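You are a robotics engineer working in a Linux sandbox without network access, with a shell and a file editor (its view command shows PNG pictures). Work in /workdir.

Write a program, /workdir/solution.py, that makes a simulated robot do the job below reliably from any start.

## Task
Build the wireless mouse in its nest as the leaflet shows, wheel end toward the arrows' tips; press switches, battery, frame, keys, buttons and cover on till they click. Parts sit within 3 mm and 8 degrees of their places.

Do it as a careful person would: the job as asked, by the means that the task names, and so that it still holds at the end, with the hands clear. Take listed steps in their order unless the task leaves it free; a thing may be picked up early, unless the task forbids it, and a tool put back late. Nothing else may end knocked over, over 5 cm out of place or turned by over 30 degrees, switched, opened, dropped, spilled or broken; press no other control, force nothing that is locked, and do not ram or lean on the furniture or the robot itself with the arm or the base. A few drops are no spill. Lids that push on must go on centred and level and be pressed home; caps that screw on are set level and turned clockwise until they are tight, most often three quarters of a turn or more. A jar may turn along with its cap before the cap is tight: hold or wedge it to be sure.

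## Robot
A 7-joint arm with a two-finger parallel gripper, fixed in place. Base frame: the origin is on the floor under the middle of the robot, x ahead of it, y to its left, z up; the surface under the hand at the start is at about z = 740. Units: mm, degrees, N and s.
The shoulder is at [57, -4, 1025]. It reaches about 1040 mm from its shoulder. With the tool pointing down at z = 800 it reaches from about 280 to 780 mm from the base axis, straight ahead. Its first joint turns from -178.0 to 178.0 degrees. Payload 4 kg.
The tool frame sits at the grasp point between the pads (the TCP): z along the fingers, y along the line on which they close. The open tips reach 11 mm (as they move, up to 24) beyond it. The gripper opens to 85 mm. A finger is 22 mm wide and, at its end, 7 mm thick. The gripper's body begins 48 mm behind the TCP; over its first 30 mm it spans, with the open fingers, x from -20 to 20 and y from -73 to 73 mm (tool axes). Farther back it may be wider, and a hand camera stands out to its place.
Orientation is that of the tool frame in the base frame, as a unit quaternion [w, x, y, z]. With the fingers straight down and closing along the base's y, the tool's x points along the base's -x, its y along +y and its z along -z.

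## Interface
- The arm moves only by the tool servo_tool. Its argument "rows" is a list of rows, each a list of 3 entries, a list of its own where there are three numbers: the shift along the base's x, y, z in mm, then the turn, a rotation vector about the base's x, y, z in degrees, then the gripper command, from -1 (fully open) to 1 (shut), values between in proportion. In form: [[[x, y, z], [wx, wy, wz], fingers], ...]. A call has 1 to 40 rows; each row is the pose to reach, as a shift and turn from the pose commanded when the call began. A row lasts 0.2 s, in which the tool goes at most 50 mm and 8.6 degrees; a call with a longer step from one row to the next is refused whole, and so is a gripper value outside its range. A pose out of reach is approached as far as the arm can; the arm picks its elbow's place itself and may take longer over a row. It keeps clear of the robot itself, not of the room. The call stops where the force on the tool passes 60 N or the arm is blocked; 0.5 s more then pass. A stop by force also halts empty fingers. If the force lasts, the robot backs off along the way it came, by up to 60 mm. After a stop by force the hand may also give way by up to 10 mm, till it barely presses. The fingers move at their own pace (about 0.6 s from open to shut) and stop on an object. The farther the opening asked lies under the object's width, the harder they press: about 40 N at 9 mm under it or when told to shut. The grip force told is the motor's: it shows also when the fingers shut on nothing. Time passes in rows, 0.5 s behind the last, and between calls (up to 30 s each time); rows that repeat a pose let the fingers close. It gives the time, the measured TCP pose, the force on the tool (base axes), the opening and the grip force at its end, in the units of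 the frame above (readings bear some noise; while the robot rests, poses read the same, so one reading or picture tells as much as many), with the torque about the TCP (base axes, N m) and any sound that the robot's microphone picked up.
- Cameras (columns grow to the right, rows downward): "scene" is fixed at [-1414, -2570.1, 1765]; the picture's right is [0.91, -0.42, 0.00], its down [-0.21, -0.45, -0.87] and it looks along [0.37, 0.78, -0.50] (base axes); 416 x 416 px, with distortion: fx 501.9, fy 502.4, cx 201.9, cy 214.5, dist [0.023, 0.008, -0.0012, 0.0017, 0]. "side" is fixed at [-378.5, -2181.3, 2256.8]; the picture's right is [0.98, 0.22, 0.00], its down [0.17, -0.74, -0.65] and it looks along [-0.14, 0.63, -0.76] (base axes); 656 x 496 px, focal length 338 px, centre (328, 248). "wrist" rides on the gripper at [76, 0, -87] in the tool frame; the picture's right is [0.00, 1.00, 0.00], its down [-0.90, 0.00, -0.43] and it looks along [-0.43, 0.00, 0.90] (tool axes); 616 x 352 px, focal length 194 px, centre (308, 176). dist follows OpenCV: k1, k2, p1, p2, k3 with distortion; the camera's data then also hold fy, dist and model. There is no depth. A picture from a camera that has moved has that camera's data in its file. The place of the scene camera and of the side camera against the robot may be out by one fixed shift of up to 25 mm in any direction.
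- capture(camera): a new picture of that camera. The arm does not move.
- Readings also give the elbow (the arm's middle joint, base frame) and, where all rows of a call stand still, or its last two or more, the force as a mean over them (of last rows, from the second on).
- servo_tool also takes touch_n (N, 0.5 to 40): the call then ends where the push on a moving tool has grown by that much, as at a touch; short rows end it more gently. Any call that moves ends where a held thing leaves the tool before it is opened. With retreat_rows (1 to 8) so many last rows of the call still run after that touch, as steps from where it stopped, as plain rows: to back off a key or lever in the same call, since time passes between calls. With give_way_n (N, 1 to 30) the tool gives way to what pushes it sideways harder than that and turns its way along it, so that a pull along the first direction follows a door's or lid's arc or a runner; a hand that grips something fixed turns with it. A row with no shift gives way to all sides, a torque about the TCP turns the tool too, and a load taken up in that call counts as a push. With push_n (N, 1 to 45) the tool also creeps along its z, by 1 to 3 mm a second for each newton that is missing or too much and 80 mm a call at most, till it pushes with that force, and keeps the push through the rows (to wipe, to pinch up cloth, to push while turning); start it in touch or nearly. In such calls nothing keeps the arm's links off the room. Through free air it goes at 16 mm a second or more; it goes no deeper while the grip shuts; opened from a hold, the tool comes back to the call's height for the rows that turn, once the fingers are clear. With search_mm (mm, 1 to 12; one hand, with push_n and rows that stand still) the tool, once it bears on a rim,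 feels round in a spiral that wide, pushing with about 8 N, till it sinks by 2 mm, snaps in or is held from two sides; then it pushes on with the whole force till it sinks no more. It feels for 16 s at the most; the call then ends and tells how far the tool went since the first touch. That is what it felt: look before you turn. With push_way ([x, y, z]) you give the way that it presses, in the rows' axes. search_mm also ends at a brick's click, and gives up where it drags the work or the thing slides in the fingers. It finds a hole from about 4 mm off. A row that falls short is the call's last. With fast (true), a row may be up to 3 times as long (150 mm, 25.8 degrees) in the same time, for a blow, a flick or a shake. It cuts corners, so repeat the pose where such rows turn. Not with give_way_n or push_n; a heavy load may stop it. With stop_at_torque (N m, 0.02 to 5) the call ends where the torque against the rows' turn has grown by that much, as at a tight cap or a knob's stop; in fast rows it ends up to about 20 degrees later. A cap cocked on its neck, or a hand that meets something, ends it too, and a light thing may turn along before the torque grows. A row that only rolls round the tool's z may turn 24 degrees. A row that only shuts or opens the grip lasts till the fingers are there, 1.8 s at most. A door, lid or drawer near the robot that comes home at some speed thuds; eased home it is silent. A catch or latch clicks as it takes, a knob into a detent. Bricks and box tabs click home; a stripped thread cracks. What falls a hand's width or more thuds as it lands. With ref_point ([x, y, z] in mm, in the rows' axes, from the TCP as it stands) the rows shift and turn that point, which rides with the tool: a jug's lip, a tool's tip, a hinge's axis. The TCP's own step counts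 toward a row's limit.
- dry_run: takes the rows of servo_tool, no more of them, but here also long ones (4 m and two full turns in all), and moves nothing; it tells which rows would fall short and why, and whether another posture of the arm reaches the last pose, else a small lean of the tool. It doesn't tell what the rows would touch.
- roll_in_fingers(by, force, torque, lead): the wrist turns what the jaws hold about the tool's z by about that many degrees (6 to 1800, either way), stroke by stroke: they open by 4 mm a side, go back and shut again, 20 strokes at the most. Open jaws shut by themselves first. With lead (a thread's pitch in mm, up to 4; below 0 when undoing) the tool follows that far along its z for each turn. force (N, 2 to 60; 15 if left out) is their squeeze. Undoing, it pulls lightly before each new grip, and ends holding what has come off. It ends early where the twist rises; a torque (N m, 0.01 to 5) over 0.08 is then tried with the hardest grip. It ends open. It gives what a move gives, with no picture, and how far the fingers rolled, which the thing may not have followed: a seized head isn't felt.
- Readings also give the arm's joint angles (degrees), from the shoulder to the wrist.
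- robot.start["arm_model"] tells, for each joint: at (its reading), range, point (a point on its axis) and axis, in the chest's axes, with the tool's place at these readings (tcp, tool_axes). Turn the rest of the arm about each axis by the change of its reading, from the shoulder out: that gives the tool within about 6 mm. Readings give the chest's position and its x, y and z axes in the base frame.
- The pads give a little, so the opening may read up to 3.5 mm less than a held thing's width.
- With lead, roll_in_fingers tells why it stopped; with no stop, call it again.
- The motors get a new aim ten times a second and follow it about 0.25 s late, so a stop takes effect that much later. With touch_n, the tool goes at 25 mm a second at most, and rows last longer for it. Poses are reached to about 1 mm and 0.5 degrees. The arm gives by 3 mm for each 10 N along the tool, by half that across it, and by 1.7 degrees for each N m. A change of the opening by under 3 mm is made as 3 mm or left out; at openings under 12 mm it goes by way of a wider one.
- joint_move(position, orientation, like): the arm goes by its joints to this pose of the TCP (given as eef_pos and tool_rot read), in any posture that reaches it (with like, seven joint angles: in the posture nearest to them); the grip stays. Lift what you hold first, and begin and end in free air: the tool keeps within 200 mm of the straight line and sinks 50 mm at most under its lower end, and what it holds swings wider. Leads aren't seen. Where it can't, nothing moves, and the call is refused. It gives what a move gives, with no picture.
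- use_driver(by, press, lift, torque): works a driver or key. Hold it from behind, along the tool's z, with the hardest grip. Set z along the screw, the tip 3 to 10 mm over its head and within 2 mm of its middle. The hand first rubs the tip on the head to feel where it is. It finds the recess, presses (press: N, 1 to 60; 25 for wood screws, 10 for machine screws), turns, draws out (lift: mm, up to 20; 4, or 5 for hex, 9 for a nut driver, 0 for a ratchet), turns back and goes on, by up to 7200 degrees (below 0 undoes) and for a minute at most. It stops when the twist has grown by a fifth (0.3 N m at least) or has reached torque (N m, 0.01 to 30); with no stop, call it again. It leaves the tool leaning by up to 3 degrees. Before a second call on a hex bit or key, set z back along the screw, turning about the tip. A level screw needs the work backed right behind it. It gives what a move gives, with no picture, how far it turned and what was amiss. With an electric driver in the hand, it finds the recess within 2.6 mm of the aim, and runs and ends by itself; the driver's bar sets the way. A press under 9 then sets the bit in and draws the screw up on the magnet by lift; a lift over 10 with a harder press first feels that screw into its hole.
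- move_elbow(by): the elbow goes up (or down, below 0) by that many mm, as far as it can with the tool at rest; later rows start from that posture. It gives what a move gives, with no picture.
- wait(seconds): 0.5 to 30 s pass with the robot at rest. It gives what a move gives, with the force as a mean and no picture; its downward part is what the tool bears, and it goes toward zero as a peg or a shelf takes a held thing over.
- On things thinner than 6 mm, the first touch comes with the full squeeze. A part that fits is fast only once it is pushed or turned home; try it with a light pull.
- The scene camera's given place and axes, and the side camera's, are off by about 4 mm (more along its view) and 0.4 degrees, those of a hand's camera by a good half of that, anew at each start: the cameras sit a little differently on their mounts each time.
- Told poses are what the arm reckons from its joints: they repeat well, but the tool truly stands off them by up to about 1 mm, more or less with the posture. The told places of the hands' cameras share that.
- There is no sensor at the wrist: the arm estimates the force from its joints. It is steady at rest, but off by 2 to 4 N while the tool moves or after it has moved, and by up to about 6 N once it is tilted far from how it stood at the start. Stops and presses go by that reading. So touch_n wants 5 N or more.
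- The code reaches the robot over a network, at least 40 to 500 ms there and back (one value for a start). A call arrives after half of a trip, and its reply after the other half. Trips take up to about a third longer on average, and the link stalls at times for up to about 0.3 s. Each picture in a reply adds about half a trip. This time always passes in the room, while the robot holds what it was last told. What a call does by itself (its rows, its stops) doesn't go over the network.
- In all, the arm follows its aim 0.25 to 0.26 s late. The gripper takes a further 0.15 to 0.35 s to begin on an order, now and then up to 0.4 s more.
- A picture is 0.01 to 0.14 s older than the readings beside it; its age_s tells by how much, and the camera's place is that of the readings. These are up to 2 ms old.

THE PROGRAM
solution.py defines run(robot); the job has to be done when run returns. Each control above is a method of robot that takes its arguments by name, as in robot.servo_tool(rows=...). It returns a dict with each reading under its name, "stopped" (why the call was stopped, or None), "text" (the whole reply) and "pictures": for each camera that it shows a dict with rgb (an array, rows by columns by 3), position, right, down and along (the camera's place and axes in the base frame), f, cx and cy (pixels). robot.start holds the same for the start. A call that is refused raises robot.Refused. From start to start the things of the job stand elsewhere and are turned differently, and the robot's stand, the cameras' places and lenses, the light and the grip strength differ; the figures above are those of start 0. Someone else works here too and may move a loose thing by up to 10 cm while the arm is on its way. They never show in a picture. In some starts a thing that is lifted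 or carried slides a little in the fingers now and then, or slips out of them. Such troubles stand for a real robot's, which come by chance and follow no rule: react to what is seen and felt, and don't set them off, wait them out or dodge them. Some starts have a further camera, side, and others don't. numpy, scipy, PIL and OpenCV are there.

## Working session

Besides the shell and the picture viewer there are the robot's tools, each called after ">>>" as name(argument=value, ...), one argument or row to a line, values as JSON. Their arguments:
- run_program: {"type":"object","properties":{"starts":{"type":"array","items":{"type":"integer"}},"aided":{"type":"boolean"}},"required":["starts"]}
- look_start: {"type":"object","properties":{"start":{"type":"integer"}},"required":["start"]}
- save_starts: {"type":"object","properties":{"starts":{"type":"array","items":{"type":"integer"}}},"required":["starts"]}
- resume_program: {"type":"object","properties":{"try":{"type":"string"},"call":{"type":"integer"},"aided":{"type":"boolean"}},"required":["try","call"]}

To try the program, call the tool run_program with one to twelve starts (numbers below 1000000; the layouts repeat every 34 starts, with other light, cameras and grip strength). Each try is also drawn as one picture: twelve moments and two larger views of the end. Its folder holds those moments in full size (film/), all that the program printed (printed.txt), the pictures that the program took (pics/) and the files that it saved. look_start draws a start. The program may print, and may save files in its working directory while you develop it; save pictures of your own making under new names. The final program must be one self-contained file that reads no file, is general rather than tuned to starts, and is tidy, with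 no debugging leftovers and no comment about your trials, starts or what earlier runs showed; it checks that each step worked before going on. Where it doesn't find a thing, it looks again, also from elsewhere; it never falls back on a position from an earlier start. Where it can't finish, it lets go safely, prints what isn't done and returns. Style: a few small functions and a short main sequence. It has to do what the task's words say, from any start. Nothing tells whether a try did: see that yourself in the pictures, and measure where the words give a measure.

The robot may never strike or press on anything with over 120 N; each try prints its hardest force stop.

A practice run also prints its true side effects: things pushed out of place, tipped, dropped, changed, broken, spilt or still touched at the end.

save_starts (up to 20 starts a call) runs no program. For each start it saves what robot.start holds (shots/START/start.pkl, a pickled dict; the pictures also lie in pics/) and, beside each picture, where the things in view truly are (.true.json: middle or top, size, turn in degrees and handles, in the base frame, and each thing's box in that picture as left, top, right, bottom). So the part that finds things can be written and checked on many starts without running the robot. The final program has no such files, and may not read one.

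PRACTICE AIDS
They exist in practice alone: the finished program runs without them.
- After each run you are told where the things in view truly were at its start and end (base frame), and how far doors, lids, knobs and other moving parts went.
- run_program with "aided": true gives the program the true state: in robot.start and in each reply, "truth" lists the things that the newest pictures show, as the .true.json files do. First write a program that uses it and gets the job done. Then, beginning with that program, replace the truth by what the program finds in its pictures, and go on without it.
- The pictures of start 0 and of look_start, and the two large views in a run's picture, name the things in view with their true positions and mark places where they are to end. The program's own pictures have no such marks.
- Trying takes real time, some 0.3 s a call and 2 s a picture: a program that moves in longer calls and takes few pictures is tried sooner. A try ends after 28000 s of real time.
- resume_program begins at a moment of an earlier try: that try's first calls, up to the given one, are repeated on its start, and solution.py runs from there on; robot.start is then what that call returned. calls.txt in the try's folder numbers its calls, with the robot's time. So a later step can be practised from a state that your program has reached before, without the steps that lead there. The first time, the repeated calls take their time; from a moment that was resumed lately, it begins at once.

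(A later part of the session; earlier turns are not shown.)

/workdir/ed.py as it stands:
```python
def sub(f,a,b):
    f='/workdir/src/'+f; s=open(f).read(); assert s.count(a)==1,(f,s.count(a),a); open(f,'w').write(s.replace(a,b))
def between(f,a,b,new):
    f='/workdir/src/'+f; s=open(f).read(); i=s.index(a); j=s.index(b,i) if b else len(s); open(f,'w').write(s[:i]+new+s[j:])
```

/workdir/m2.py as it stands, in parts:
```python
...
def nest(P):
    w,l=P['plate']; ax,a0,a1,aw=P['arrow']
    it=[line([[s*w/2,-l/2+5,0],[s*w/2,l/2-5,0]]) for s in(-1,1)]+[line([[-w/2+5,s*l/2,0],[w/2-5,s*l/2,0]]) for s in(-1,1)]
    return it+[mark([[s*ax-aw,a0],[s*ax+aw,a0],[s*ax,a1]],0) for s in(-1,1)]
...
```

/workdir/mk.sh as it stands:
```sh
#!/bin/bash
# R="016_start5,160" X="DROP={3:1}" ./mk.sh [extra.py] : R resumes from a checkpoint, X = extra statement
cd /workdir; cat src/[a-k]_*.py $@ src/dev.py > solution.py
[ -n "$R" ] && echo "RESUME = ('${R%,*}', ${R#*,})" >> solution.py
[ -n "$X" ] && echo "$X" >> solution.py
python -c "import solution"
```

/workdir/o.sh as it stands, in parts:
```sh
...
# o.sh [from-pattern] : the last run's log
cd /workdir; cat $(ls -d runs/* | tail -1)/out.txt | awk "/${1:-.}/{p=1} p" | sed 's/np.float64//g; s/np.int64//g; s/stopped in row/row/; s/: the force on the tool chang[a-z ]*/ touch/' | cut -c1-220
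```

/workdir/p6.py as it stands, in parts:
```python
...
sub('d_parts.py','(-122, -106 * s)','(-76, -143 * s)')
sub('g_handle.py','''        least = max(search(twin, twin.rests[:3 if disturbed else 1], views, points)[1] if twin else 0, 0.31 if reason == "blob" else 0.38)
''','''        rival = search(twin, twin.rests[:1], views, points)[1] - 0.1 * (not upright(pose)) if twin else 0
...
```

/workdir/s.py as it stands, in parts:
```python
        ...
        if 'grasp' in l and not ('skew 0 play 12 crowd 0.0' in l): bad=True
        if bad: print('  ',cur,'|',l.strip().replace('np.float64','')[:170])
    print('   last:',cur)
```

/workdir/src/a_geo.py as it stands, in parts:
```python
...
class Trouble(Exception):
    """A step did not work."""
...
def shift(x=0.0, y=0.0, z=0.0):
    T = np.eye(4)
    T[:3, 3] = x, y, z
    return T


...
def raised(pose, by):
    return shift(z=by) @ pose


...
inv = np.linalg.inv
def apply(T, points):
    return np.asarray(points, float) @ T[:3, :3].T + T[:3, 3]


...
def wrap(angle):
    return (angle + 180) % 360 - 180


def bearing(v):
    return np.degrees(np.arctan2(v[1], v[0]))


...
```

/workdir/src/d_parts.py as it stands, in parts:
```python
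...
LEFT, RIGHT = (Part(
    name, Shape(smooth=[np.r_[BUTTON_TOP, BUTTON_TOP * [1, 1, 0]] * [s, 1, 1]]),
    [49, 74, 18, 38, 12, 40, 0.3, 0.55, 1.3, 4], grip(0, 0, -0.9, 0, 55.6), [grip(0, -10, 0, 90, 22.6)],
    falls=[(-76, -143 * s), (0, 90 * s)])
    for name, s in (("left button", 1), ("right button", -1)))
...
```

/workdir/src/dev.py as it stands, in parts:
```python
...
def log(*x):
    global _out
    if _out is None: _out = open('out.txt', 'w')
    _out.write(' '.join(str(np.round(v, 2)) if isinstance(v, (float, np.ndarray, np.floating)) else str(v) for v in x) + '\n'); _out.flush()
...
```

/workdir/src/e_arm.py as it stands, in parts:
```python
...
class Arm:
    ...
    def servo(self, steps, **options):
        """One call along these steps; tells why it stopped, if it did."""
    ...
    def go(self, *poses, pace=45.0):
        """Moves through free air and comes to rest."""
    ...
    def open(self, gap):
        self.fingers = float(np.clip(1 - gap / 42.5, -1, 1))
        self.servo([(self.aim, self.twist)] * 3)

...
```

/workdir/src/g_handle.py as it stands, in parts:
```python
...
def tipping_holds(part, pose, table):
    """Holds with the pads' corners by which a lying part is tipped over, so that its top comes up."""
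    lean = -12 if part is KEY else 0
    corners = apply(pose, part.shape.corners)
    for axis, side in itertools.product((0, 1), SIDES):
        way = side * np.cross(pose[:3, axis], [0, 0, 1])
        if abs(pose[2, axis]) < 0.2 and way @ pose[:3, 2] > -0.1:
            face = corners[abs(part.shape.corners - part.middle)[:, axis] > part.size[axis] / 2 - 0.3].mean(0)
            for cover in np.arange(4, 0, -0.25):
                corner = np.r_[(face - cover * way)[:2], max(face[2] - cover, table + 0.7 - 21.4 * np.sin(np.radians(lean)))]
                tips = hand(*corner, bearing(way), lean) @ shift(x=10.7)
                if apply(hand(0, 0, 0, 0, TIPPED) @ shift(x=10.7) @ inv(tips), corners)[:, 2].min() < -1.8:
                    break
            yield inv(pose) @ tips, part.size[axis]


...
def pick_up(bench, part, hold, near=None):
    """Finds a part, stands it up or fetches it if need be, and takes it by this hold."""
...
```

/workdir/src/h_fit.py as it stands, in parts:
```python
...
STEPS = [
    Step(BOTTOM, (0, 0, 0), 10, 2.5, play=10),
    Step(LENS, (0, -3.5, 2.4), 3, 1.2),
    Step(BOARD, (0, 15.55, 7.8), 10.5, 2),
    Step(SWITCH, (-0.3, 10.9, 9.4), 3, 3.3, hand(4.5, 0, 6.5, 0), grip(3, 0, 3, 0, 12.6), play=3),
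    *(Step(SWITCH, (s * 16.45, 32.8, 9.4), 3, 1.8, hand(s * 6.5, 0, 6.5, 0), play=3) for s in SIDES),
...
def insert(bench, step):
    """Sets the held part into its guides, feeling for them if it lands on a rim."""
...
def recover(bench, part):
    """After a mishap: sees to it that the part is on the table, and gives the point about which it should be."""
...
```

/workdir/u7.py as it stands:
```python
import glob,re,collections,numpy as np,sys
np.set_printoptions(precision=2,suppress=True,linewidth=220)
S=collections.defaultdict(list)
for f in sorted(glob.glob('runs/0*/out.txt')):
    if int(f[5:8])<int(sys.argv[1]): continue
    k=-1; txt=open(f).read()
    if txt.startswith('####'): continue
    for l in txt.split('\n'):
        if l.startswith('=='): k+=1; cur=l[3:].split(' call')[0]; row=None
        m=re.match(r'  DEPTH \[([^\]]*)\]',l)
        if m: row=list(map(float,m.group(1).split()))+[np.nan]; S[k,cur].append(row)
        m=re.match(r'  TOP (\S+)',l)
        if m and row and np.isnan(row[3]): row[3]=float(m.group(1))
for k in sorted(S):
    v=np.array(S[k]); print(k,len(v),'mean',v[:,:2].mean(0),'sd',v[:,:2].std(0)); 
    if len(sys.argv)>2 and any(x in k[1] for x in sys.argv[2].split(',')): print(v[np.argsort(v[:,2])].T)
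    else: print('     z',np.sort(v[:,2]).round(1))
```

```bash
cd /workdir && c(){ sed 's/np.float64//g; s/np.int64//g' | cut -c1-190; }; awk '/== left/{p=1} p' runs/040_start36/out.txt | c | head -50; echo ======; awk '/== weight/{n++} n>=2' runs/040_start41/out.txt | c | grep -v "held\|base\|white" | head -100
```

```text
== left button call 1105
  examine left button blob 1 0.6 True True [558.25 189.42 740.67] 56.76 1.0 T-
  examine left button blob 1 0.87 True True [668.07 263.15 740.67] 76.17 1.0 T[0.2 0.3 0.6] y0 t0 z[740.0, 756.0]
  grasp skew 0 play 12 crowd 0.0 [662.49  52.78  -0.  ] 55.6
  grip t 2594.9 55.7 55.6 [-0.34 -0.55  1.22] hover 0.85 [0.01 0.13 0.1 ]
  held [ 0.4  -0.09 -0.03] [ 0.03 -0.1  -0.  ] 0.74 slid [ 0.53 -0.09 -0.46] -2.09 0.81 T[ 0.1  0.4 -0.1] y-0 t1 z[761.0, 778.0]
  TROUBLE 1119 DROPPED t 2605.5 in nest [-16.17 -19.45  63.53]
  changed [(2953), (3052)]
  on nest 0.79 0.7 [-16.72 -14.51  21.  ] [-17.4  -15.5   30.83] 20.5 [0.1  0.22 0.97] T[0.3 0.1 0.5] y1 t13 z[766.0, 796.0]
  grasp skew -45 play 12 crowd 0.0 [574.09  16.12  -7.39] 22.6
  grip t 2641.4 22.4 22.6 [-0.66  2.86  1.98] hover 0.71 [-0.25 -0.12 -0.42]
  spot [364.   504.   740.67] 0 -7.38
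  examine left button blob 2 0.87 True True [363.09 506.95 740.67] -31.21 1.0 T[0.2 0.8 0.6] y-0 t0 z[740.0, 756.0]
  grasp skew 0 play 12 crowd 0.0 [590.47 -90.32   0.  ] 55.6
  grip t 2676.4 55.7 55.6 [0.16 0.64 1.09] hover 0.91 [ 0.02 -0.06 -0.03]
  held [-2.18 -0.14 -0.02] [ 0.01 -0.08  0.32] 0.68 slid [-0.14  0.08 -1.  ] 8.95 0.53 T[-1.2  1.5 -2.1] y-1 t2 z[762.0, 780.0]
  held [-0.05 -0.05 -0.02] [ 0.05 -0.09 -0.02] 0.58 slid [ 0.91  0.21 -1.55] -1.5 0.82 T[-1.3  1.7 -1.8] y-1 t2 z[795.0, 813.0]
  base [ 0.25  0.14 -0.  ] 0.02 0.7
  DEPTH [-0.53  0.08  3.76]
  base [0.12 0.06 0.  ] -0.05 0.66
  SEAT [ 0.9  -0.81 -1.48] 1.05 0.71 T[ 33.7 -58.8  24.6] y-132 t90 z[740.0, 763.0]
  TOP -6.19 [ 0.25  0.56 -7.69] NOCLICK
  TOP -6.69 [-0.35 -0.14 -7.69] NOCLICK
  TOP -6.29 [ 0.75  0.26 -7.59] NOCLICK
  TROUBLE 1177 it doesn't click t 2749.3 in nest [-18.85  31.18  77.23]
  changed [(47), (35)]
  examine left button blob 2 0.7 True True [427.75 526.55 752.47] -40.21 -0.0 T[-0.3  0.4  0.3] y-128 t90 z[740.0, 763.0]
  grasp skew 0 play 12 crowd 0.0 [627.27 -94.37   0.  ] 55.7
  TROUBLE 1192 the fingers met something t 2780.0 in nest [-77.68  30.62  24.13]
  changed [(101), (160)]
  on nest 0.43 0.08 [  8.92 -36.47   8.  ] [  2.78 -32.01   5.17] -224.74 [ 0.01 -0.3   0.95] T[   7.9 -110.9    3.8] y33 t90 z[740.0, 763.0]
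  examine left button point 2 0.73 True True [427.54 526.69 752.47] -40.22 -0.0 T[-0.5  0.5  0.3] y-142 t90 z[740.0, 763.0]
  grasp skew 0 play 12 crowd 0.0 [627.26 -94.4   -0.  ] 55.7
  TROUBLE 1207 the fingers met something t 2821.3 in nest [-77.75  30.27  24.43]
  changed [(159), (18)]
  examine left button point 2 0.7 True True [427.54 526.7  752.47] -40.15 -0.0 T[-0.5  0.6  0.3] y-167 t90 z[740.0, 763.0]
  grasp skew 0 play 12 crowd 0.0 [627.28 -94.32   0.  ] 55.7
  TROUBLE 1222 the fingers met something t 2852.0 in nest [-77.82  27.79  25.93]
  changed [(175), (72)]
  on nest 0.43 0.07 [  6.11 -36.21  23.  ] [  0.35 -40.66  18.16] 44.21 [ 0.43 -0.    0.9 ] T[   0.1 -115.3   16.8] y-44 t90 z[740.0, 763.0]
  examine left button point 2 0.66 True True [427.64 526.66 752.47] -40.12 -0.0 T[-0.3  0.5  0.3] y-128 t90 z[740.0, 763.0]
  examine left button point 2 0.7 True True [427.4  526.45 752.47] -40.09 0.0 T[-0.6  0.3  0.3] y-128 t90 z[740.0, 763.0]
  examine left button blob 1 0.59 True True [558.39 189.33 740.67] 56.69 1.0 T-
  NOTE survey
  examine left button point 2 0.77 True True [427.3  526.5  752.47] -40.24 -0.0 T[-0.7  0.4  0.3] y-128 t90 z[740.0, 763.0]
  examine left button blob 1 0.59 True True [558.27 189.45 740.67] 56.73 1.0 T-
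  NOTE survey
  examine left button point 2 0.74 True True [427.48 526.65 752.47] -40.2 -0.0 T[-0.5  0.5  0.3] y-128 t90 z[740.0, 763.0]
  examine left button blob 1 0.59 True True [558.24 189.33 740.67] 56.64 1.0 T-
  examine left button point 2 0.76 True True [427.4  526.5  752.47] -40.19 -0.0 T[-0.6  0.4  0.3] y-128 t90 z[740.0, 763.0]
======
== weight call 631
  examine weight blob 1 0.59 True True [639.99 351.56 740.3 ] -12.14 1.0 T[-0.  -0.4  0.2] y75 t0 z[740.0, 754.0]
  grasp skew 0 play 12 crowd 0.0 [681.11 -13.32  -0.  ] 9.8
  grip t 1336.8 9.9 9.8 [-0.22 -0.21 -0.24] hover 0.71 [0.07 0.08 0.15]
  TROUBLE 643 DROPPED t 1345.6 in nest [ -6.43 -39.58  81.2 ]
  changed [(356), (448)]
  on nest 0.7 0.82 [  2.35 -36.26  10.  ] [  2.37 -36.49   9.54] -60.97 [-0.74 -0.1   0.66] T[ 0.8  0.3 -0.2] y149 t53 z[751.0, 769.0]
  grasp skew 0 play 12 crowd 0.0 [561.01  82.   -10.  ] 9.6
  grip t 1373.9 9.6 9.6 [ 0.21 -0.09 -0.24] hover 0.62 [-0.38 -0.57 -0.16]
  spot [428.  296.  740.3] 0 -9.97
  examine weight blob 2 0.64 True True [429.89 299.12 745.1 ] -133.22 -0.0 T[0.2 0.1 0.1] y90 t90 z[739.0, 751.0]
  grasp skew 0 play 12 crowd 0.0 [ 462.22 -171.97    0.  ] 9.6
  grip t 1407.5 9.9 9.6 [ 0.27 -0.19  0.34] hover 0.67 [-0.06 -0.29  0.23]
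  spot [428.  392.  740.3] -25 68
    elbow [73.3, 52.5, 57.5, 103.7, -53.5, 56.0, -125.2] [51.4, 41.0, 19.8, 103.0, -20.9, 39.5, -152.5] [ 0.93 -0.23  0.03]
  examine weight blob 2 0.71 True True [425.18 390.88 740.3 ] 38.14 1.0 T[ 0.2 -0.1  0.2] y-177 t0 z[740.0, 754.0]
  grasp skew 0 play 12 crowd 0.0 [537.9   -8.77  -0.  ] 9.8
  grip t 1461.6 9.9 9.8 [-0.29  0.22  0.2 ] hover 0.63 [-0.07  0.27  0.09]
  DEPTH [ 0.16  0.05 -0.21]
  SEAT [ 0.54  0.17 -0.18] 0.68 0.6 T[ 0.7 -0.6  0.4] y-176 t0 z[752.0, 766.0]
== weight call 716
  examine weight blob 1 0.67 True True [701.92 286.89 740.3 ] -37.2 1.0 T[-0.1 -0.1  0.2] y40 t0 z[740.0, 754.0]
  grasp skew 0 play 12 crowd 0.0 [706.06  -1.29  -0.  ] 9.8
  grip t 1505.2 9.9 9.8 [0.26 0.01 0.07] hover 0.76 [0.08 0.06 0.17]
  TROUBLE 728 DROPPED t 1513.2 in nest [18.37 30.46 75.3 ]
  changed [(0), (0)]
  examine weight blob 2 0.56 True True [607.49 323.38 740.3 ] -24.69 1.0 T[-0.5  0.4  0.2] y100 t0 z[740.0, 754.0]
  grasp skew 0 play 12 crowd 0.0 [638.81   4.71   0.  ] 9.8
  grip t 1538.2 9.9 9.8 [-0.16  0.33  0.32] hover 0.71 [0.39 0.15 0.41]
  DEPTH [ 0.34  0.18 -0.6 ]
  SEAT [ 0.51  0.31 -0.91] -0.79 0.66 T[-0.1 -0.4 -0.3] y161 t0 z[752.0, 766.0]
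== battery call 759
  examine battery blob 1 0.76 True True [538.33 199.24 740.3 ] -166.8 1.0 T[0.3 0.2 0.5] y-180 t0 z[740.0, 753.0]
  grasp skew 0 play 12 crowd 0.0 [518.11  80.57   0.  ] 35.2
  grip t 1576.4 36.0 35.2 [ 0.07 -0.39 -0.29] hover 0.77 [ 0.08 -0.3  -0.36]
  TROUBLE 771 DROPPED t 1584.0 in nest [ 9.52 41.41 79.7 ]
  changed [(0), (9)]
  examine battery point 2 0.47 False False [575.12 377.1  740.3 ] -132.81 1.0 T[-91.9  -6.9   0.5] y-132 t90 z[740.0, 753.0]
  examine battery new 2 0.52 False False [563.01 374.42 757.9 ] -59.1 -0.0 T[-100.8  -14.9   11.9] y-58 t90 z[740.0, 753.0]
  NOTE survey
  examine battery blob 2 0.66 True True [667.32 383.99 752.8 ] -180.73 -1.0 T[ 0.3 -0.   0.5] y-180 t90 z[740.0, 753.0]
  grasp skew 0 play 12 crowd 0.0 [ 714.87 -122.6     0.  ] 35.2
  grip t 1672.7 36.0 35.2 [-0.34 -0.18  0.25] hover 0.67 [ 0.02 -0.11  0.12]
  spot [652.  312.  740.3] 25 68
  examine battery blob 2 0.57 True True [649.19 308.38 752.8 ] -37.82 -1.0 T[0.2 0.4 0.5] y-180 t180 z[740.0, 753.0]
    elbow [44.8, 68.7, 52.7, 50.4, -49.2, 78.4, -133.7] [31.9, 62.5, 12.3, 49.3, -11.6, 69.2, -149.6] [0.56 0.01 0.28]
  grasp skew 0 play 12 crowd 0.0 [671.07  24.3   -0.  ] 35.2
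  grip t 1733.0 36.0 35.2 [-0.08 -0.91  0.46] hover 0.6 [0.09 0.39 0.43]
  spot [460.  440.  740.3] -25 68
  examine battery blob 2 0.67 True True [455.78 438.29 752.8 ] -67.48 -1.0 T[0.8 0.3 0.5] y-179 t90 z[740.0, 753.0]
  grasp skew 0 play 12 crowd 0.0 [596.6  -25.14  -0.  ] 35.2
  grip t 1778.6 36.0 35.2 [-0.42  0.2   0.53] hover 0.78 [-0.22  0.   -0.2 ]
  spot [396.  424.  740.3] -25 68
  examine battery blob 2 0.79 True True [392.89 422.59 740.3 ] -243.11 1.0 T[-0.1 -0.4  0.5] y-0 t0 z[740.0, 753.0]
  grasp skew 0 play 12 crowd 0.0 [537.97 -24.89   0.  ] 35.2
  grip t 1820.4 36.0 35.2 [-0.15  0.15  0.29] hover 0.78 [-0.22 -0.07 -0.28]
  DEPTH [-0.14  0.51  1.48]
  SEAT [0.01 0.51 1.57] 0.25 0.84 T[ 0.3 -0.6  0.5] y-180 t0 z[754.0, 767.0]
    servo [32] [0. 0. 0.] stopped in row 24: the force on the tool chan [-1.1, -0.5, 4.4] 0.0 [('heard', 'snap')]
  TOP 1.68 [0.3  0.92 0.28] CLICK
  HOME [-0.05  0.93  0.17] 0.31 0.76 T[-0.5 -0.2  0.1] y-180 t0 z[753.0, 766.0]
== frame call 913
  examine frame blob 1 0.78 True True [625.94 150.41 740.3 ] -231.65 1.0 T[ 0.2 -0.4 -0. ] y0 t0 z[740.0, 755.0]
  grasp skew 0 play 12 crowd 0.0 [ 588.26 -156.66    0.  ] 57.6
  grip t 1888.2 57.7 57.6 [ 0.19  0.14 -0.16] hover 0.72 [ 0.09  0.12 -0.18]
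    elbow [39.1, 60.9, 51.1, 75.0, -48.1, 66.1, -125.5] [20.6, 52.8, 11.1, 74.0, -11.0, 54.2, -149.1] [-0.07 -0.04  0.01]
  DEPTH [-0.36  0.18  1.57]
  SEAT [-0.33  0.28  1.64] 0.19 0.75 T[-0.1 -0.4  0.3] y0 t0 z[759.0, 775.0]
    servo [32] [0. 0. 0.] stopped in row 24: the force on the tool chan [-2.2, -0.7, 4.7] 0.0 [('heard', 'snap')]
  TOP 1.38 [ 0.16 -0.26  0.08] CLICK
  HOME [-0.04  0.71  0.61] 0.16 0.76 T[-0.6 -0.3  0.3] y0 t0 z[758.0, 774.0]
== key call 948
  examine key blob 1 0.66 True True [712.74 191.96 743.65] -254.78 -0.0 T[-0.2  0.2  0.6] y-175 t90 z[740.0, 747.0]
  grasp skew 0 play 12 crowd 0.0 [680.24 -90.85 -12.  ] 8.6
  grip t 1971.0 9.3 8.6 [-0.23  0.33 -0.11] hover 0.81 [ 0.05 -0.11  0.12]
  spot [620.  280.  740.3] 25 68
  examine key blob 2 0.74 True True [618.99 278.69 740.3 ] -128.51 1.0 T[-0.  -0.3 -0.2] y-2 t0 z[740.0, 755.0]
  grasp skew 0 play 12 crowd 0.0 [622.26 -65.48  -0.  ] 6.7
  grip t 2017.5 7.1 6.7 [ 0.2  -0.14 -0.04] hover 0.83 [-0.07 -0.07  0.02]
  TROUBLE 985 DROPPED t 2025.5 in nest [17.09 36.54 78.3 ]
  changed [(634), (669)]
  on nest 0.78 0.74 [-1.26 49.12 24.  ] [-0.11 48.   26.9 ] -235.06 [-0.66  0.74  0.07] T[-0.1 -0.3  1.2] y100 t85 z[770.0, 783.0]
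  grasp skew 0 play 12 crowd 0.0 [651.17  -7.56  -0.  ] 15.1
  grip t 2051.9 16.1 15.1 [0.02 0.36 0.23] hover 0.75 [0.18 0.37 0.2 ]
  spot [636.  312.  740.3] -25 -0.02
  examine key blob 2 0.69 True True [632.28 320.14 743.65] -86.74 0.0 T[-0.3 -0.4  0.6] y89 t90 z[740.0, 747.0]
  grasp skew 0 play 12 crowd 0.0 [657.46  63.71 -12.  ] 8.6
  grip t 2091.8 9.3 8.6 [0.03 0.23 0.32] hover 0.78 [-0.11  0.29  0.29]
  spot [620.  264.  740.3] 25 68
  examine key blob 2 0.68 True True [619.22 262.97 740.3 ] -128.14 1.0 T[ 0.2 -0.  -0.2] y-2 t0 z[740.0, 755.0]
  grasp skew 0 play 12 crowd 0.0 [615.46 -63.79  -0.  ] 6.7
  grip t 2139.9 7.1 6.7 [-0.16 -0.46  0.41] hover 0.86 [ 0.08 -0.12  0.16]
    servo [6] [0. 0. 0.] stopped in row 11: the force on the tool chan [-1.6, 0.0, 0.9] 7.1 [('heard', 'snap')]
  DEPTH [0.12 0.22 0.21]
  SEAT [ 0.23  0.35 -0.01] -1.44 0.77 T[ 0.1 -0.1 -0.3] y1 t0 z[770.0, 786.0]
== key call 1051
  examine key blob 1 0.77 True True [802.95 285.29 743.65] 34.51 0.0 T[ 0.2 -0.4  0.6] y-137 t90 z[740.0, 747.0]
  grasp skew 0 play 12 crowd 0.0 [799.59  13.43  20.  ] 8.6
  grip t 2177.1 8.7 8.6 [0.31 0.09 0.06] hover 0.89 [0.1  0.12 0.23]
  spot [652.  312.  740.3] 0 20.0
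```

```bash
cd /workdir && c(){ sed 's/np.float64//g; s/np.int64//g' | cut -c1-190; }; awk '/== key call 1051/{p=1} p' runs/040_start41/out.txt | c | grep -v "base\|white" | head -60; for s in 22 45 26 36 49; do echo "## $s"; grep "==\|TROUBLE" runs/040_start$s/out.txt | awk '/^==/{p=$2} /TROUBLE/&&!/DROPPED/{print p, $0}' | cut -c1-110 | head -14; done
```

```text
== key call 1051
  examine key blob 1 0.77 True True [802.95 285.29 743.65] 34.51 0.0 T[ 0.2 -0.4  0.6] y-137 t90 z[740.0, 747.0]
  grasp skew 0 play 12 crowd 0.0 [799.59  13.43  20.  ] 8.6
  grip t 2177.1 8.7 8.6 [0.31 0.09 0.06] hover 0.89 [0.1  0.12 0.23]
  spot [652.  312.  740.3] 0 20.0
  examine key blob 2 0.8 True True [645.51 308.74 743.65] 27.18 -0.0 T[0.2 0.2 0.6] y-13 t90 z[740.0, 747.0]
  grasp skew 0 play 12 crowd 0.0 [657.9  179.36 -12.  ] 8.6
  grip t 2213.3 9.3 8.6 [ 0.21 -0.1  -0.01] hover 0.78 [-0.12  0.06  0.11]
  spot [620.  280.  740.3] 25 68
  examine key blob 2 0.67 True True [619.7  278.58 740.3 ] -132.27 1.0 T[-0.3  0.6 -0.2] y-1 t0 z[740.0, 755.0]
  grasp skew 0 play 12 crowd 0.0 [623.18 -69.21  -0.  ] 6.7
  grip t 2265.5 7.1 6.7 [-0.53  0.45  0.31] hover 0.76 [ 0.04 -0.15  0.17]
  held [-0.47  0.16  0.  ] [ 0.   -0.01  0.34] 0.74 slid [-0.17  0.13 -0.36] 0.21 0.72 T[-0.2 -0.4 -0.8] y-0 t2 z[762.0, 777.0]
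  TROUBLE 1103 DROPPED t 2274.4 in nest [-9.15 41.1  83.1 ]
  changed [(690), (524)]
  on nest 0.71 0.7 [-9.24 45.22 30.  ] [-8.69 45.66 30.58] -50.22 [-0.03  0.01  1.  ] T[0.2 0.1 0.9] y-3 t0 z[773.0, 788.0]
  grasp skew 0 play 12 crowd 0.0 [653.26   0.98   0.46] 6.7
  grip t 2304.3 6.8 6.7 [-0.38  0.19  0.34] hover 0.75 [0.1  0.31 0.42]
  spot [636.  312.  740.3] -25 0.47
  examine key blob 2 0.68 True True [636.04 312.28 740.3 ] -266.21 1.0 T[ 0.   0.3 -0.2] y180 t0 z[740.0, 755.0]
  grasp skew 0 play 12 crowd 0.0 [650.21 -24.88  -0.  ] 6.7
  grip t 2332.4 7.1 6.7 [-0.21  0.13  0.02] hover 0.76 [-0.23 -0.17 -0.13]
  held [-1.17  0.16  0.  ] [ 0.02 -0.01  0.11] 0.75 slid [-2.98  0.14  2.06] -15.29 0.71 T[-0.6 -0.1 -1.5] y-1 t0 z[763.0, 779.0]
  held [ 0.14 -0.    0.  ] [ 0.01  0.   -0.15] 0.78 slid [-2.82 -0.03  2.89] -3.65 0.8 T[-1.  -0.6 -1.6] y-1 t0 z[795.0, 811.0]
  DEPTH [ 0.04  0.07 -0.58]
  SEAT [-0.19  0.34  0.65] 0.78 0.74 T[-0.2 -0.4 -0.6] y1 t0 z[771.0, 787.0]
    servo [6] [0. 0. 0.] stopped in row 12: the force on the tool chan [-1.1, 1.8, 0.7] 0.0 [('heard', 'snap')]
  TOP 0.28 [ 0.71  0.61 -0.02] CLICK
  HOME [ 0.38 -0.2   0.31] 1.15 0.69 T[-0.1 -0.2  0.1] y1 t0 z[770.0, 786.0]
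== left button call 1154
  examine left button blob 1 0.65 True True [738.95 321.17 740.3 ] 44.85 1.0 T[ 20.1 233.3   0.2] y-79 t0 z[740.0, 756.0]
  examine left button blob 1 0.92 True True [718.9   87.83 740.3 ] -236.36 1.0 T[-0.2  0.   0.2] y-0 t0 z[740.0, 756.0]
  grasp skew 0 play 12 crowd 0.0 [664.64 116.04   0.  ] 55.6
  grip t 2398.2 55.5 55.6 [0.44 0.22 1.38] hover 0.86 [-0.37  0.32  0.49]
  held [-0.61  0.11 -0.03] [ 0.03 -0.03  0.29] 0.74 slid [-0.19 -0.08 -0.68] -9.15 0.73 T[ 0.7 -0.6 -1.3] y-0 t1 z[761.0, 777.0]
  TROUBLE 1169 DROPPED t 2411.6 in nest [  8.88 -12.19  68.  ]
    elbow [59.5, 54.8, 48.9, 72.6, -40.7, 70.2, -106.4] [47.9, 49.0, 22.8, 71.9, -19.1, 62.8, -120.1] [ 0.39 -0.01  0.17]
  changed [(3650), (4308)]
  on nest 0.67 0.62 [  8.33 -41.58  23.  ] [  8.7  -43.55  21.56] -186.07 [0.02 0.28 0.96] T[-1.7  0.8 -0.1] y-179 t164 z[760.0, 785.0]
  grasp skew 45 play 12 crowd 72.8 [548.15   1.94  -1.47] 55.6
    servo [] [-3.24  3.15  9.9 ]  [-10.5, -1.1, 18.7] 22.0 [('heard', 'pop')]
  grip t 2445.6 22.0 55.6 [ 0.79  1.55 10.64] hover 0.59 [-0.62 -0.39 -0.36]
  TROUBLE 1182 the fingers missed it t 2445.6 in nest [ -5.14 -48.77  42.6 ]
  changed [(19816), (19005)]
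  on nest 0.51 0.19 [16.11 -0.43 27.  ] [18.64  2.57 23.49] 47.49 [-0.16  0.05  0.99] T[26.9 33.3  3.8] y91 t170 z[758.0, 781.0]
  examine left button point 2 0.44 True False [498.76 340.82 752.1 ] -216.54 -0.0 T[-28.6  26.6 -18.1] y-173 t170 z[758.0, 781.0]
  examine left button new 2 0.51 True False [505.15 359.95 740.3 ] -223.33 1.0 T[-15.9  41.1 -21.8] y-179 t170 z[758.0, 781.0]
  examine left button blob 1 0.59 True True [738.74 321.35 740.3 ] 44.8 1.0 T[217.9   2.4 -21.8] y89 t170 z[758.0, 781.0]
  NOTE survey
    elbow [53.4, 10.2, -46.4, 119.8, 12.3, 41.7, -12.6] [53.3, 10.2, -46.4, 119.8, 12.3, 41.7, -12.6] [ 0.03 -0.12  0.18]
  examine left button blob 1 0.63 True True [738.86 320.99 740.3 ] 44.74 1.0 T[218.    2.1 -21.8] y89 t170 z[758.0, 781.0]
  NOTE survey
    elbow [35.3, 11.5, -53.5, 119.9, 15.1, 41.9, -15.1] [68.3, 6.7, -15.1, 120.8, 2.6, 40.6, -2.4] [ 0.   -0.03 -0.07]
  examine left button blob 1 0.62 True True [739.04 321.25 740.3 ] 44.72 1.0 T[218.2   2.3 -21.8] y89 t170 z[758.0, 781.0]
  examine left button point 2 0.49 True False [503.24 323.75 740.3 ] -39.2 1.0 T[-17.7   4.6 -21.8] y5 t170 z[758.0, 781.0]
  examine left button new 2 0.57 True False [506.88 361.14 740.3 ] -222.45 1.0 T[-14.2  42.3 -21.8] y-178 t170 z[758.0, 781.0]
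  examine left button point 2 0.45 True False [538.   357.61 752.1 ] -141.15 0.0 T[ 10.8  33.7 -18.1] y-97 t170 z[758.0, 781.0]
  examine left button new 2 0.54 True False [497.33 357.01 749.87] -225.16 -0.95 T[-21.2  37.1 -27.6] y179 t170 z[758.0, 781.0]
GAVE UP no left button is to be seen
## 22
battery   TROUBLE 608 it has been moved t 1144.4 in nest [150.03 142.02  49.41]
## 45
switch   TROUBLE 184 it slipped out of the fingers t 371.9 in nest [ 171.33 -128.87   93.  ]
battery   TROUBLE 674 it slipped out of the fingers t 1369.0 in nest [126.14 -24.05  68.3 ]
right   TROUBLE 1094 it slipped out of the fingers t 2259.3 in nest [-23.48  40.87  69.  ]
right   TROUBLE 1107 the fingers missed it t 2296.7 in nest [-67.33  68.39  22.5 ]
cover   TROUBLE 1180 the fingers met something t 2453.8 in nest [-78.25 -31.13  19.6 ]
cover   TROUBLE 1192 the fingers missed it t 2480.9 in nest [-82.82 -46.34  18.6 ]
## 26
switch   TROUBLE 235 it slipped out of the fingers t 493.6 in nest [-206.92   65.26   89.83]
## 36
switch   TROUBLE 344 it slipped out of the fingers t 760.2 in nest [-166.57    0.58   74.13]
wheel   TROUBLE 390 the fingers missed it t 858.0 in nest [-148.7  -132.99   37.64]
battery   TROUBLE 718 the fingers missed it t 1636.5 in nest [10.28 -8.14 36.53]
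key   TROUBLE 868 the fingers missed it t 2005.7 in nest [  1.86 -28.29  49.13]
key   TROUBLE 904 it slipped out of the fingers t 2093.3 in nest [  70.3  -103.68  101.34]
left   TROUBLE 1177 it doesn't click t 2749.3 in nest [-18.85  31.18  77.23]
left   TROUBLE 1192 the fingers met something t 2780.0 in nest [-77.68  30.62  24.13]
left   TROUBLE 1207 the fingers met something t 2821.3 in nest [-77.75  30.27  24.43]
left   TROUBLE 1222 the fingers met something t 2852.0 in nest [-77.82  27.79  25.93]
left   TROUBLE 1335 the fingers met something t 3116.1 in nest [-77.75  30.97  23.83]
left   TROUBLE 1452 the fingers met something t 3360.1 in nest [-77.61  31.12  23.93]
left   TROUBLE 1575 the fingers met something t 3617.9 in nest [-77.96  29.63  24.73]
left   TROUBLE 1700 the fingers met something t 3867.9 in nest [-77.18  28.15  25.33]
left   TROUBLE 1831 the fingers met something t 4134.3 in nest [-77.32  30.55  24.03]
## 49
lens   TROUBLE 94 the fingers met something t 176.2 in nest [-50.96  33.3   23.65]
lens   TROUBLE 107 it has been moved t 220.6 in nest [-18.43 -13.28  98.35]
lens   TROUBLE 119 it has been moved t 257.7 in nest [-16.93 -12.78 104.85]
lens   TROUBLE 131 it has been moved t 292.6 in nest [-16.23 -15.48 109.05]
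lens   TROUBLE 145 the fingers missed it t 330.2 in nest [-14.53  -6.88  78.55]
battery   TROUBLE 808 it couldn't be brought into a position to take it t 1682.3 in nest [-304.77  -98.17  120
battery   TROUBLE 940 it couldn't be brought into a position to take it t 1982.1 in nest [-260.89  -69.24  119
battery   TROUBLE 1071 it couldn't be brought into a position to take it t 2278.9 in nest [-324.95   11.32  11
battery   TROUBLE 1235 it couldn't be brought into a position to take it t 2628.3 in nest [-304.77  -98.67  12
battery   TROUBLE 1367 it couldn't be brought into a position to take it t 2927.8 in nest [-261.09  -68.24  11
battery   TROUBLE 1498 it couldn't be brought into a position to take it t 3229.5 in nest [-340.05   11.41  11
battery   TROUBLE 1664 it couldn't be brought into a position to take it t 3582.4 in nest [-304.16 -113.77  11
battery   TROUBLE 1795 it couldn't be brought into a position to take it t 3883.0 in nest [-261.19  -68.54  12
battery   TROUBLE 1928 it couldn't be brought into a position to take it t 4185.5 in nest [-325.05   11.62  11
```

```bash
cd /workdir && cat u6.py; python u6.py 040_start36 1147 1160 'left mouse button' | cut -c1-200; grep -n "TROUBLE\|== left" runs/036_start22/out.txt | head -3;  python u6.py 036_start22 640 652 'left mouse button' | cut -c1-200; python u7.py 33 left right | cut -c1-200 | tail -5
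```

```text
from ld import *
d=sys.argv[1]; lo,hi=int(sys.argv[2]),int(sys.argv[3]); name=sys.argv[4]
k,a,b=ck(d,cks(d)[-1]); N=inv(b['nest'])
with open(f'runs/{d}/rec.pkl','rb') as f:
    for i in range(hi+1):
        try: n,kw,r=pickle.load(f)
        except EOFError: break
        if i<lo: continue
        T=[(np.round(apply(N,t['centre']),1).tolist(),t['tilt'],t['yaw']) for t in r.get('truth') or [] if name in t['name'] and np.linalg.norm(apply(N,t['centre']))<150]
        if 'eef_pos' in r: print(i,n[:5],{k:v for k,v in kw.items() if k not in('rows','position','orientation','like')},r['clock'],np.round(apply(N,r['eef_pos']),1),r['wrist_force'],r['finger_gap'],(r['stopped'] or '')[17:50],r.get('heard',''),T)
        else: print(i,n,T)
1147 servo {} 2676.4 [-121.7  -18.7   10.1] [-1.5, 1.8, 3.8] 55.7   [([-121.5, -19.3, -0.7], 2, -30.0)]
1148 servo {} 2678.3 [-121.7  -18.8   30.4] [1.7, 0.6, 0.3] 55.7   [([-121.5, -19.3, 20.3], 2, -30.0)]
1149 capture [([-121.5, -19.3, 20.3], 2, -30.0)]
1150 servo {} 2681.6 [-14.8  24.   64. ] [-2.9, 1.8, 0.0] 55.7   [([-14.7, 23.8, 53.3], 2, -44.0)]
1151 capture [([-14.7, 23.8, 53.3], 2, -44.0)]
1152 servo {} 2684.4 [-14.6  24.1  52.8] [-0.7, 1.5, 4.4] 55.7   [([-14.7, 23.8, 42.3], 2, -44.0)]
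1153 servo {} 2685.8 [-14.5  23.5  55.1] [0.2, 1.7, -0.8] 55.7   [([-14.0, 23.1, 44.3], 2, -44.0)]
1154 servo {} 2687.3 [-14.8  24.2  52.5] [-0.1, 2.9, 4.7] 55.7   [([-14.7, 23.8, 42.3], 2, -44.0)]
1155 servo {} 2688.8 [-14.8  23.   53.9] [0.0, 2.7, 0.2] 55.7   [([-14.7, 22.4, 43.3], 2, -44.0)]
1156 servo {} 2690.2 [-14.8  23.5  50.1] [1.7, 0.5, 0.1] 55.7   [([-14.7, 23.8, 39.3], 2, -44.0)]
1157 servo {'touch_n': 6} 2693.6 [-15.3  23.8  43.3] [-0.6, 1.1, 2.1] 55.7 : the force on the tool changed b  [([-14.7, 23.8, 33.3], 2, -44.0)]
1158 servo {} 2695.4 [-15.2  23.8  43.3] [-0.1, 1.2, 1.2] 59.6   [([-81.2, 40.8, 1.3], 90, 88.0)]
1159 servo {} 2697.7 [-14.5  23.5  67.2] [-1.6, 2.5, -0.3] 59.6   [([-81.2, 40.8, 1.3], 90, 88.0)]
1160 servo {} 2699.5 [-14.5  23.4  67. ] [-1.6, 2.4, -0.1] 85.1   [([-81.2, 40.8, 1.3], 90, 88.0)]
223:== left button call 628
236:  TROUBLE 667 it doesn't click t 1246.0 in nest [-19.19  32.17  77.63]
640 servo {} 1186.3 [-16.1  23.5  51. ] [-1.5, 0.7, 1.9] 55.5   [([-16.7, 23.0, 39.5], 0, -45.0)]
641 servo {} 1187.5 [-15.4  24.1  55.2] [-2.3, 1.0, 0.5] 55.5   [([-16.0, 23.8, 43.5], 0, -45.0)]
642 servo {} 1188.7 [-16.4  24.6  50.9] [-2.0, 0.6, 0.9] 55.5   [([-16.7, 24.5, 39.5], 0, -45.0)]
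643 servo {} 1189.8 [-16.4  23.3  54.7] [-1.5, -0.1, 0.3] 55.5   [([-17.4, 23.8, 43.5], 0, -45.0)]
644 servo {} 1191.0 [-16.   24.5  50.8] [-1.8, 0.2, 0.8] 55.5   [([-16.7, 24.5, 39.5], 0, -45.0)]
645 servo {} 1192.1 [-16.1  24.1  55.1] [-1.2, -0.5, 0.1] 55.5   [([-16.7, 24.5, 43.5], 0, -45.0)]
646 servo {} 1193.3 [-16.   23.9  50.9] [-1.3, 0.2, 1.2] 55.5   [([-16.7, 24.5, 39.5], 0, -45.0)]
647 servo {'touch_n': 6} 1196.6 [-16.   24.6  43.1] [-2.0, 0.1, 1.8] 55.5 : the force on the tool changed b  [([-16.7, 24.5, 31.5], 0, -45.0)]
648 servo {} 1198.4 [-15.9  24.1  42.1] [-2.2, 0.4, 0.4] 59.5   [([-69.0, 40.1, -9.5], 162, 133.0)]
649 servo {} 1200.4 [-15.9  23.8  66.6] [-2.1, -0.1, -0.8] 59.5   [([-69.0, 40.1, -9.5], 162, 133.0)]
650 servo {} 1201.9 [-16.   23.8  66.6] [-2.3, -0.1, -0.8] 85.2   [([-69.0, 40.1, -9.5], 162, 133.0)]
651 servo {} 1203.7 [-44.1 -55.8  55.5] [-0.2, 0.1, 1.8] 85.2   [([-69.0, 40.1, -9.5], 162, 133.0)]
652 capture [([-69.0, 40.1, -9.5], 162, 133.0)]
 [-0.44  0.3   0.49  0.53  0.71  0.37 -0.48  0.55  0.18  0.33  0.23 -5.9   0.43  0.7   0.53  0.37  0.48  0.49  0.1  -6.19  0.18  0.85  0.53  0.79 -0.43  0.6   0.41  0.7   0.82  0.79  0.86]]
(15, 'right button') 29 mean [0.07 0.44] sd [0.27 0.28]
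     z [2.4 3.  3.2 3.3 3.4 3.4 3.5 3.6 3.6 3.6 3.6 3.6 3.6 3.7 3.7 3.8 3.8 3.8 3.8 3.9 3.9 3.9 4.  4.  4.1 4.2 4.2 4.4 5.5]
(16, 'cover') 29 mean [-0.01  0.32] sd [0.23 0.21]
     z [1.1 1.2 1.2 1.3 1.3 1.3 1.4 1.4 1.5 1.5 1.6 1.6 1.6 1.6 1.6 1.6 1.7 1.7 1.7 1.8 1.8 1.8 1.8 1.9 1.9 2.  2.2 3.2 3.5]
```

```bash
cd /workdir && python - <<'E'
from ed import *
# battery: never stand it on its end
sub('g_handle.py',"if abs(pose[2, axis]) < 0.2 and way @ pose[:3, 2] > -0.1:","if abs(pose[2, axis]) < 0.2 and way @ pose[:3, 2] > -0.1 and (np.ptp(corners @ way) < 30 or part.large):")
E
cat > src/x_btn.py <<'E'


_park = park
def park(bench):
    arm, step, rng = bench.arm, STEPS[14], np.random.default_rng(1)
    def true():
        T = [t for t in REC.truth if t['name'] == 'left mouse button']
        if not T: return np.full(5, np.nan)
        t = T[0]
        return np.r_[apply(inv(bench.nest @ step.place), t['centre']) - LEFT.middle, t['tilt'], wrap(t['yaw'] - bearing(bench.nest[:3, 1]) + 90)]
    n, bad = 0, 0
    while n < 170 and bad < 14:
        try:
            bench.failed = []
            pick_up(bench, LEFT, step.hold, recover(bench, LEFT) if n else None)
            n += 1
            insert(bench, step)
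            base = raised(arm.aim, -24)
            arm.go(base, pace=6)
            while n < 170:
                if not np.abs(true()[:3]).max() < 4: raise Trouble('OUT')
                arm.open(0)
                if arm.gap < 50: raise Trouble('missed')
                n += 1
                off = np.array([rng.uniform(-1.3, 1.3), rng.uniform(-.8, 1.0), rng.uniform(0.5, 3.5)])
                goal = shift(*bench.nest[:3, :3] @ off) @ base
                arm.servo([(raised(base, 3), arm.twist), (raised(base, 6), arm.twist), (raised(goal, 3), arm.twist), (goal, arm.twist), (goal, arm.twist)])
                before, force = true(), arm.reading['wrist_force']
                arm.open(59.6)
                log('REL', before, true(), force[2])
                arm.servo([(raised(base, 2), arm.twist), (base, arm.twist), (base, arm.twist)])
        except Trouble as t:
            bad += 1
            log('  TROUBLE', REC.n, t)
        except Missing as t:
            log('GAVE UP', t); break
    _park(bench)
E
X="LAST=14" ./mk.sh src/x_btn.py
```

```text
(no output)
```

>>> run_program(
  starts=[2,9],
  aided=true,
)

```text
start 2: the program ran to its end; ended at 1982 s after 830 calls; force stops 0; side effects: none; picture: runs/041_start2/film.png
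truly, at the start (base frame, mm): mouse bottom middle [105.0, 421.0, 749.0], turned -142.0 degrees; sensor lens middle [428.0, 511.0, 746.0], turned -40.0 degrees; brass weight middle [294.0, 280.0, 747.0], turned -45.0 degrees; brass weight middle [743.0, 326.0, 747.0], turned -92.0 degrees; brass weight middle [659.0, 73.0, 747.0], turned 65.0 degrees; micro switch middle [385.0, 489.0, 743.0], turned 136.0 degrees; battery pack middle [516.0, 324.0, 746.0], turned 132.0 degrees; mouse frame middle [612.0, 392.0, 748.0], turned 16.0 degrees; speed key middle [573.0, 514.0, 743.0], turned -27.0 degrees; speed key middle [611.0, 217.0, 743.0], turned -99.0 degrees; left mouse button middle [668.0, 263.0, 748.0], turned 76.0 degrees; right mouse button middle [559.0, 190.0, 748.0], turned 53.0 degrees; palm cover middle [510.0, 118.0, 748.0], turned 78.0 degrees; trackball board middle [763.0, 148.0, 757.0], turned -45.0 degrees; board rest middle [763.0, 148.0, 746.0], turned -45.0 degrees
truly, at the end (base frame, mm): mouse bottom middle [475.0, 434.0, 764.0], turned -102.0 degrees; brass weight middle [441.0, 455.0, 761.0], turned -179.0 degrees; brass weight middle [438.0, 443.0, 763.0], turned -178.0 degrees; brass weight middle [434.0, 430.0, 764.0], turned -46.0 degrees; battery pack middle [454.0, 438.0, 763.0], turned 78.0 degrees; mouse frame middle [474.0, 434.0, 771.0], turned -102.0 degrees; speed key middle [493.0, 401.0, 755.0], turned 143.0 degrees; right mouse button middle [559.0, 190.0, 748.0], turned 53.0 degrees; palm cover middle [510.0, 118.0, 748.0], turned 78.0 degrees; board rest middle [246.0, 446.0, 746.0], turned -8.0 degrees; wheel stand middle [277.0, 623.0, 750.0], turned -33.0 degrees
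The mouse is built.

start 9: the program ran to its end; ended at 1651 s after 719 calls; force stops 0; side effects: none; picture: runs/041_start9/film.png
truly, at the start (base frame, mm): mouse bottom middle [548.0, 143.0, 749.0], turned -120.0 degrees; sensor lens middle [372.0, 195.0, 746.0], turned -166.0 degrees; mouse board middle [613.0, 251.0, 757.0], turned -86.0 degrees; scroll wheel middle [464.0, 333.0, 758.0], turned -17.0 degrees; brass weight middle [706.0, 153.0, 747.0], turned 115.0 degrees; brass weight middle [627.0, -245.0, 747.0], turned -14.0 degrees; brass weight middle [544.0, -220.0, 747.0], turned 101.0 degrees; micro switch middle [641.0, 353.0, 743.0], turned -41.0 degrees; micro switch middle [454.0, 15.0, 743.0], turned -120.0 degrees; micro switch middle [459.0, 234.0, 743.0], turned 1.0 degrees; battery pack middle [443.0, -147.0, 746.0], turned 134.0 degrees; mouse frame middle [524.0, -67.0, 748.0], turned 73.0 degrees; speed key middle [522.0, -326.0, 743.0], turned -62.0 degrees; speed key middle [463.0, 51.0, 743.0], turned -154.0 degrees; left mouse button middle [360.0, -97.0, 748.0], turned 74.0 degrees; right mouse button middle [523.0, -271.0, 748.0], turned 29.0 degrees
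truly, at the end (base frame, mm): mouse bottom middle [590.0, 38.0, 764.0], turned -134.0 degrees; mouse board middle [602.0, 28.0, 768.0], turned -134.0 degrees; scroll wheel middle [616.0, 15.0, 772.0], turned -58.0 degrees; brass weight middle [574.0, 73.0, 762.0], turned -56.0 degrees; brass weight middle [564.0, 64.0, 764.0], turned -11.0 degrees; battery pack middle [575.0, 53.0, 764.0], turned 46.0 degrees; mouse frame middle [591.0, 39.0, 771.0], turned -134.0 degrees; speed key middle [594.0, 39.0, 786.0], turned 86.0 degrees; speed key middle [602.0, 31.0, 783.0], turned 46.0 degrees; left mouse button middle [621.0, 36.0, 781.0], turned -134.0 degrees; right mouse button middle [523.0, -271.0, 748.0], turned 29.0 degrees; palm cover middle [654.0, -121.0, 748.0], turned -139.0 degrees; board rest middle [605.0, 251.0, 746.0], turned -86.0 degrees; mouse leaflet middle [865.0, -6.0, 873.0], turned -89.0 degrees; trackball board middle [594.0, -385.0, 757.0], turned -90.0 degrees; board rest middle [594.0, -385.0, 746.0], turned -90.0 degrees
The mouse is built.
```

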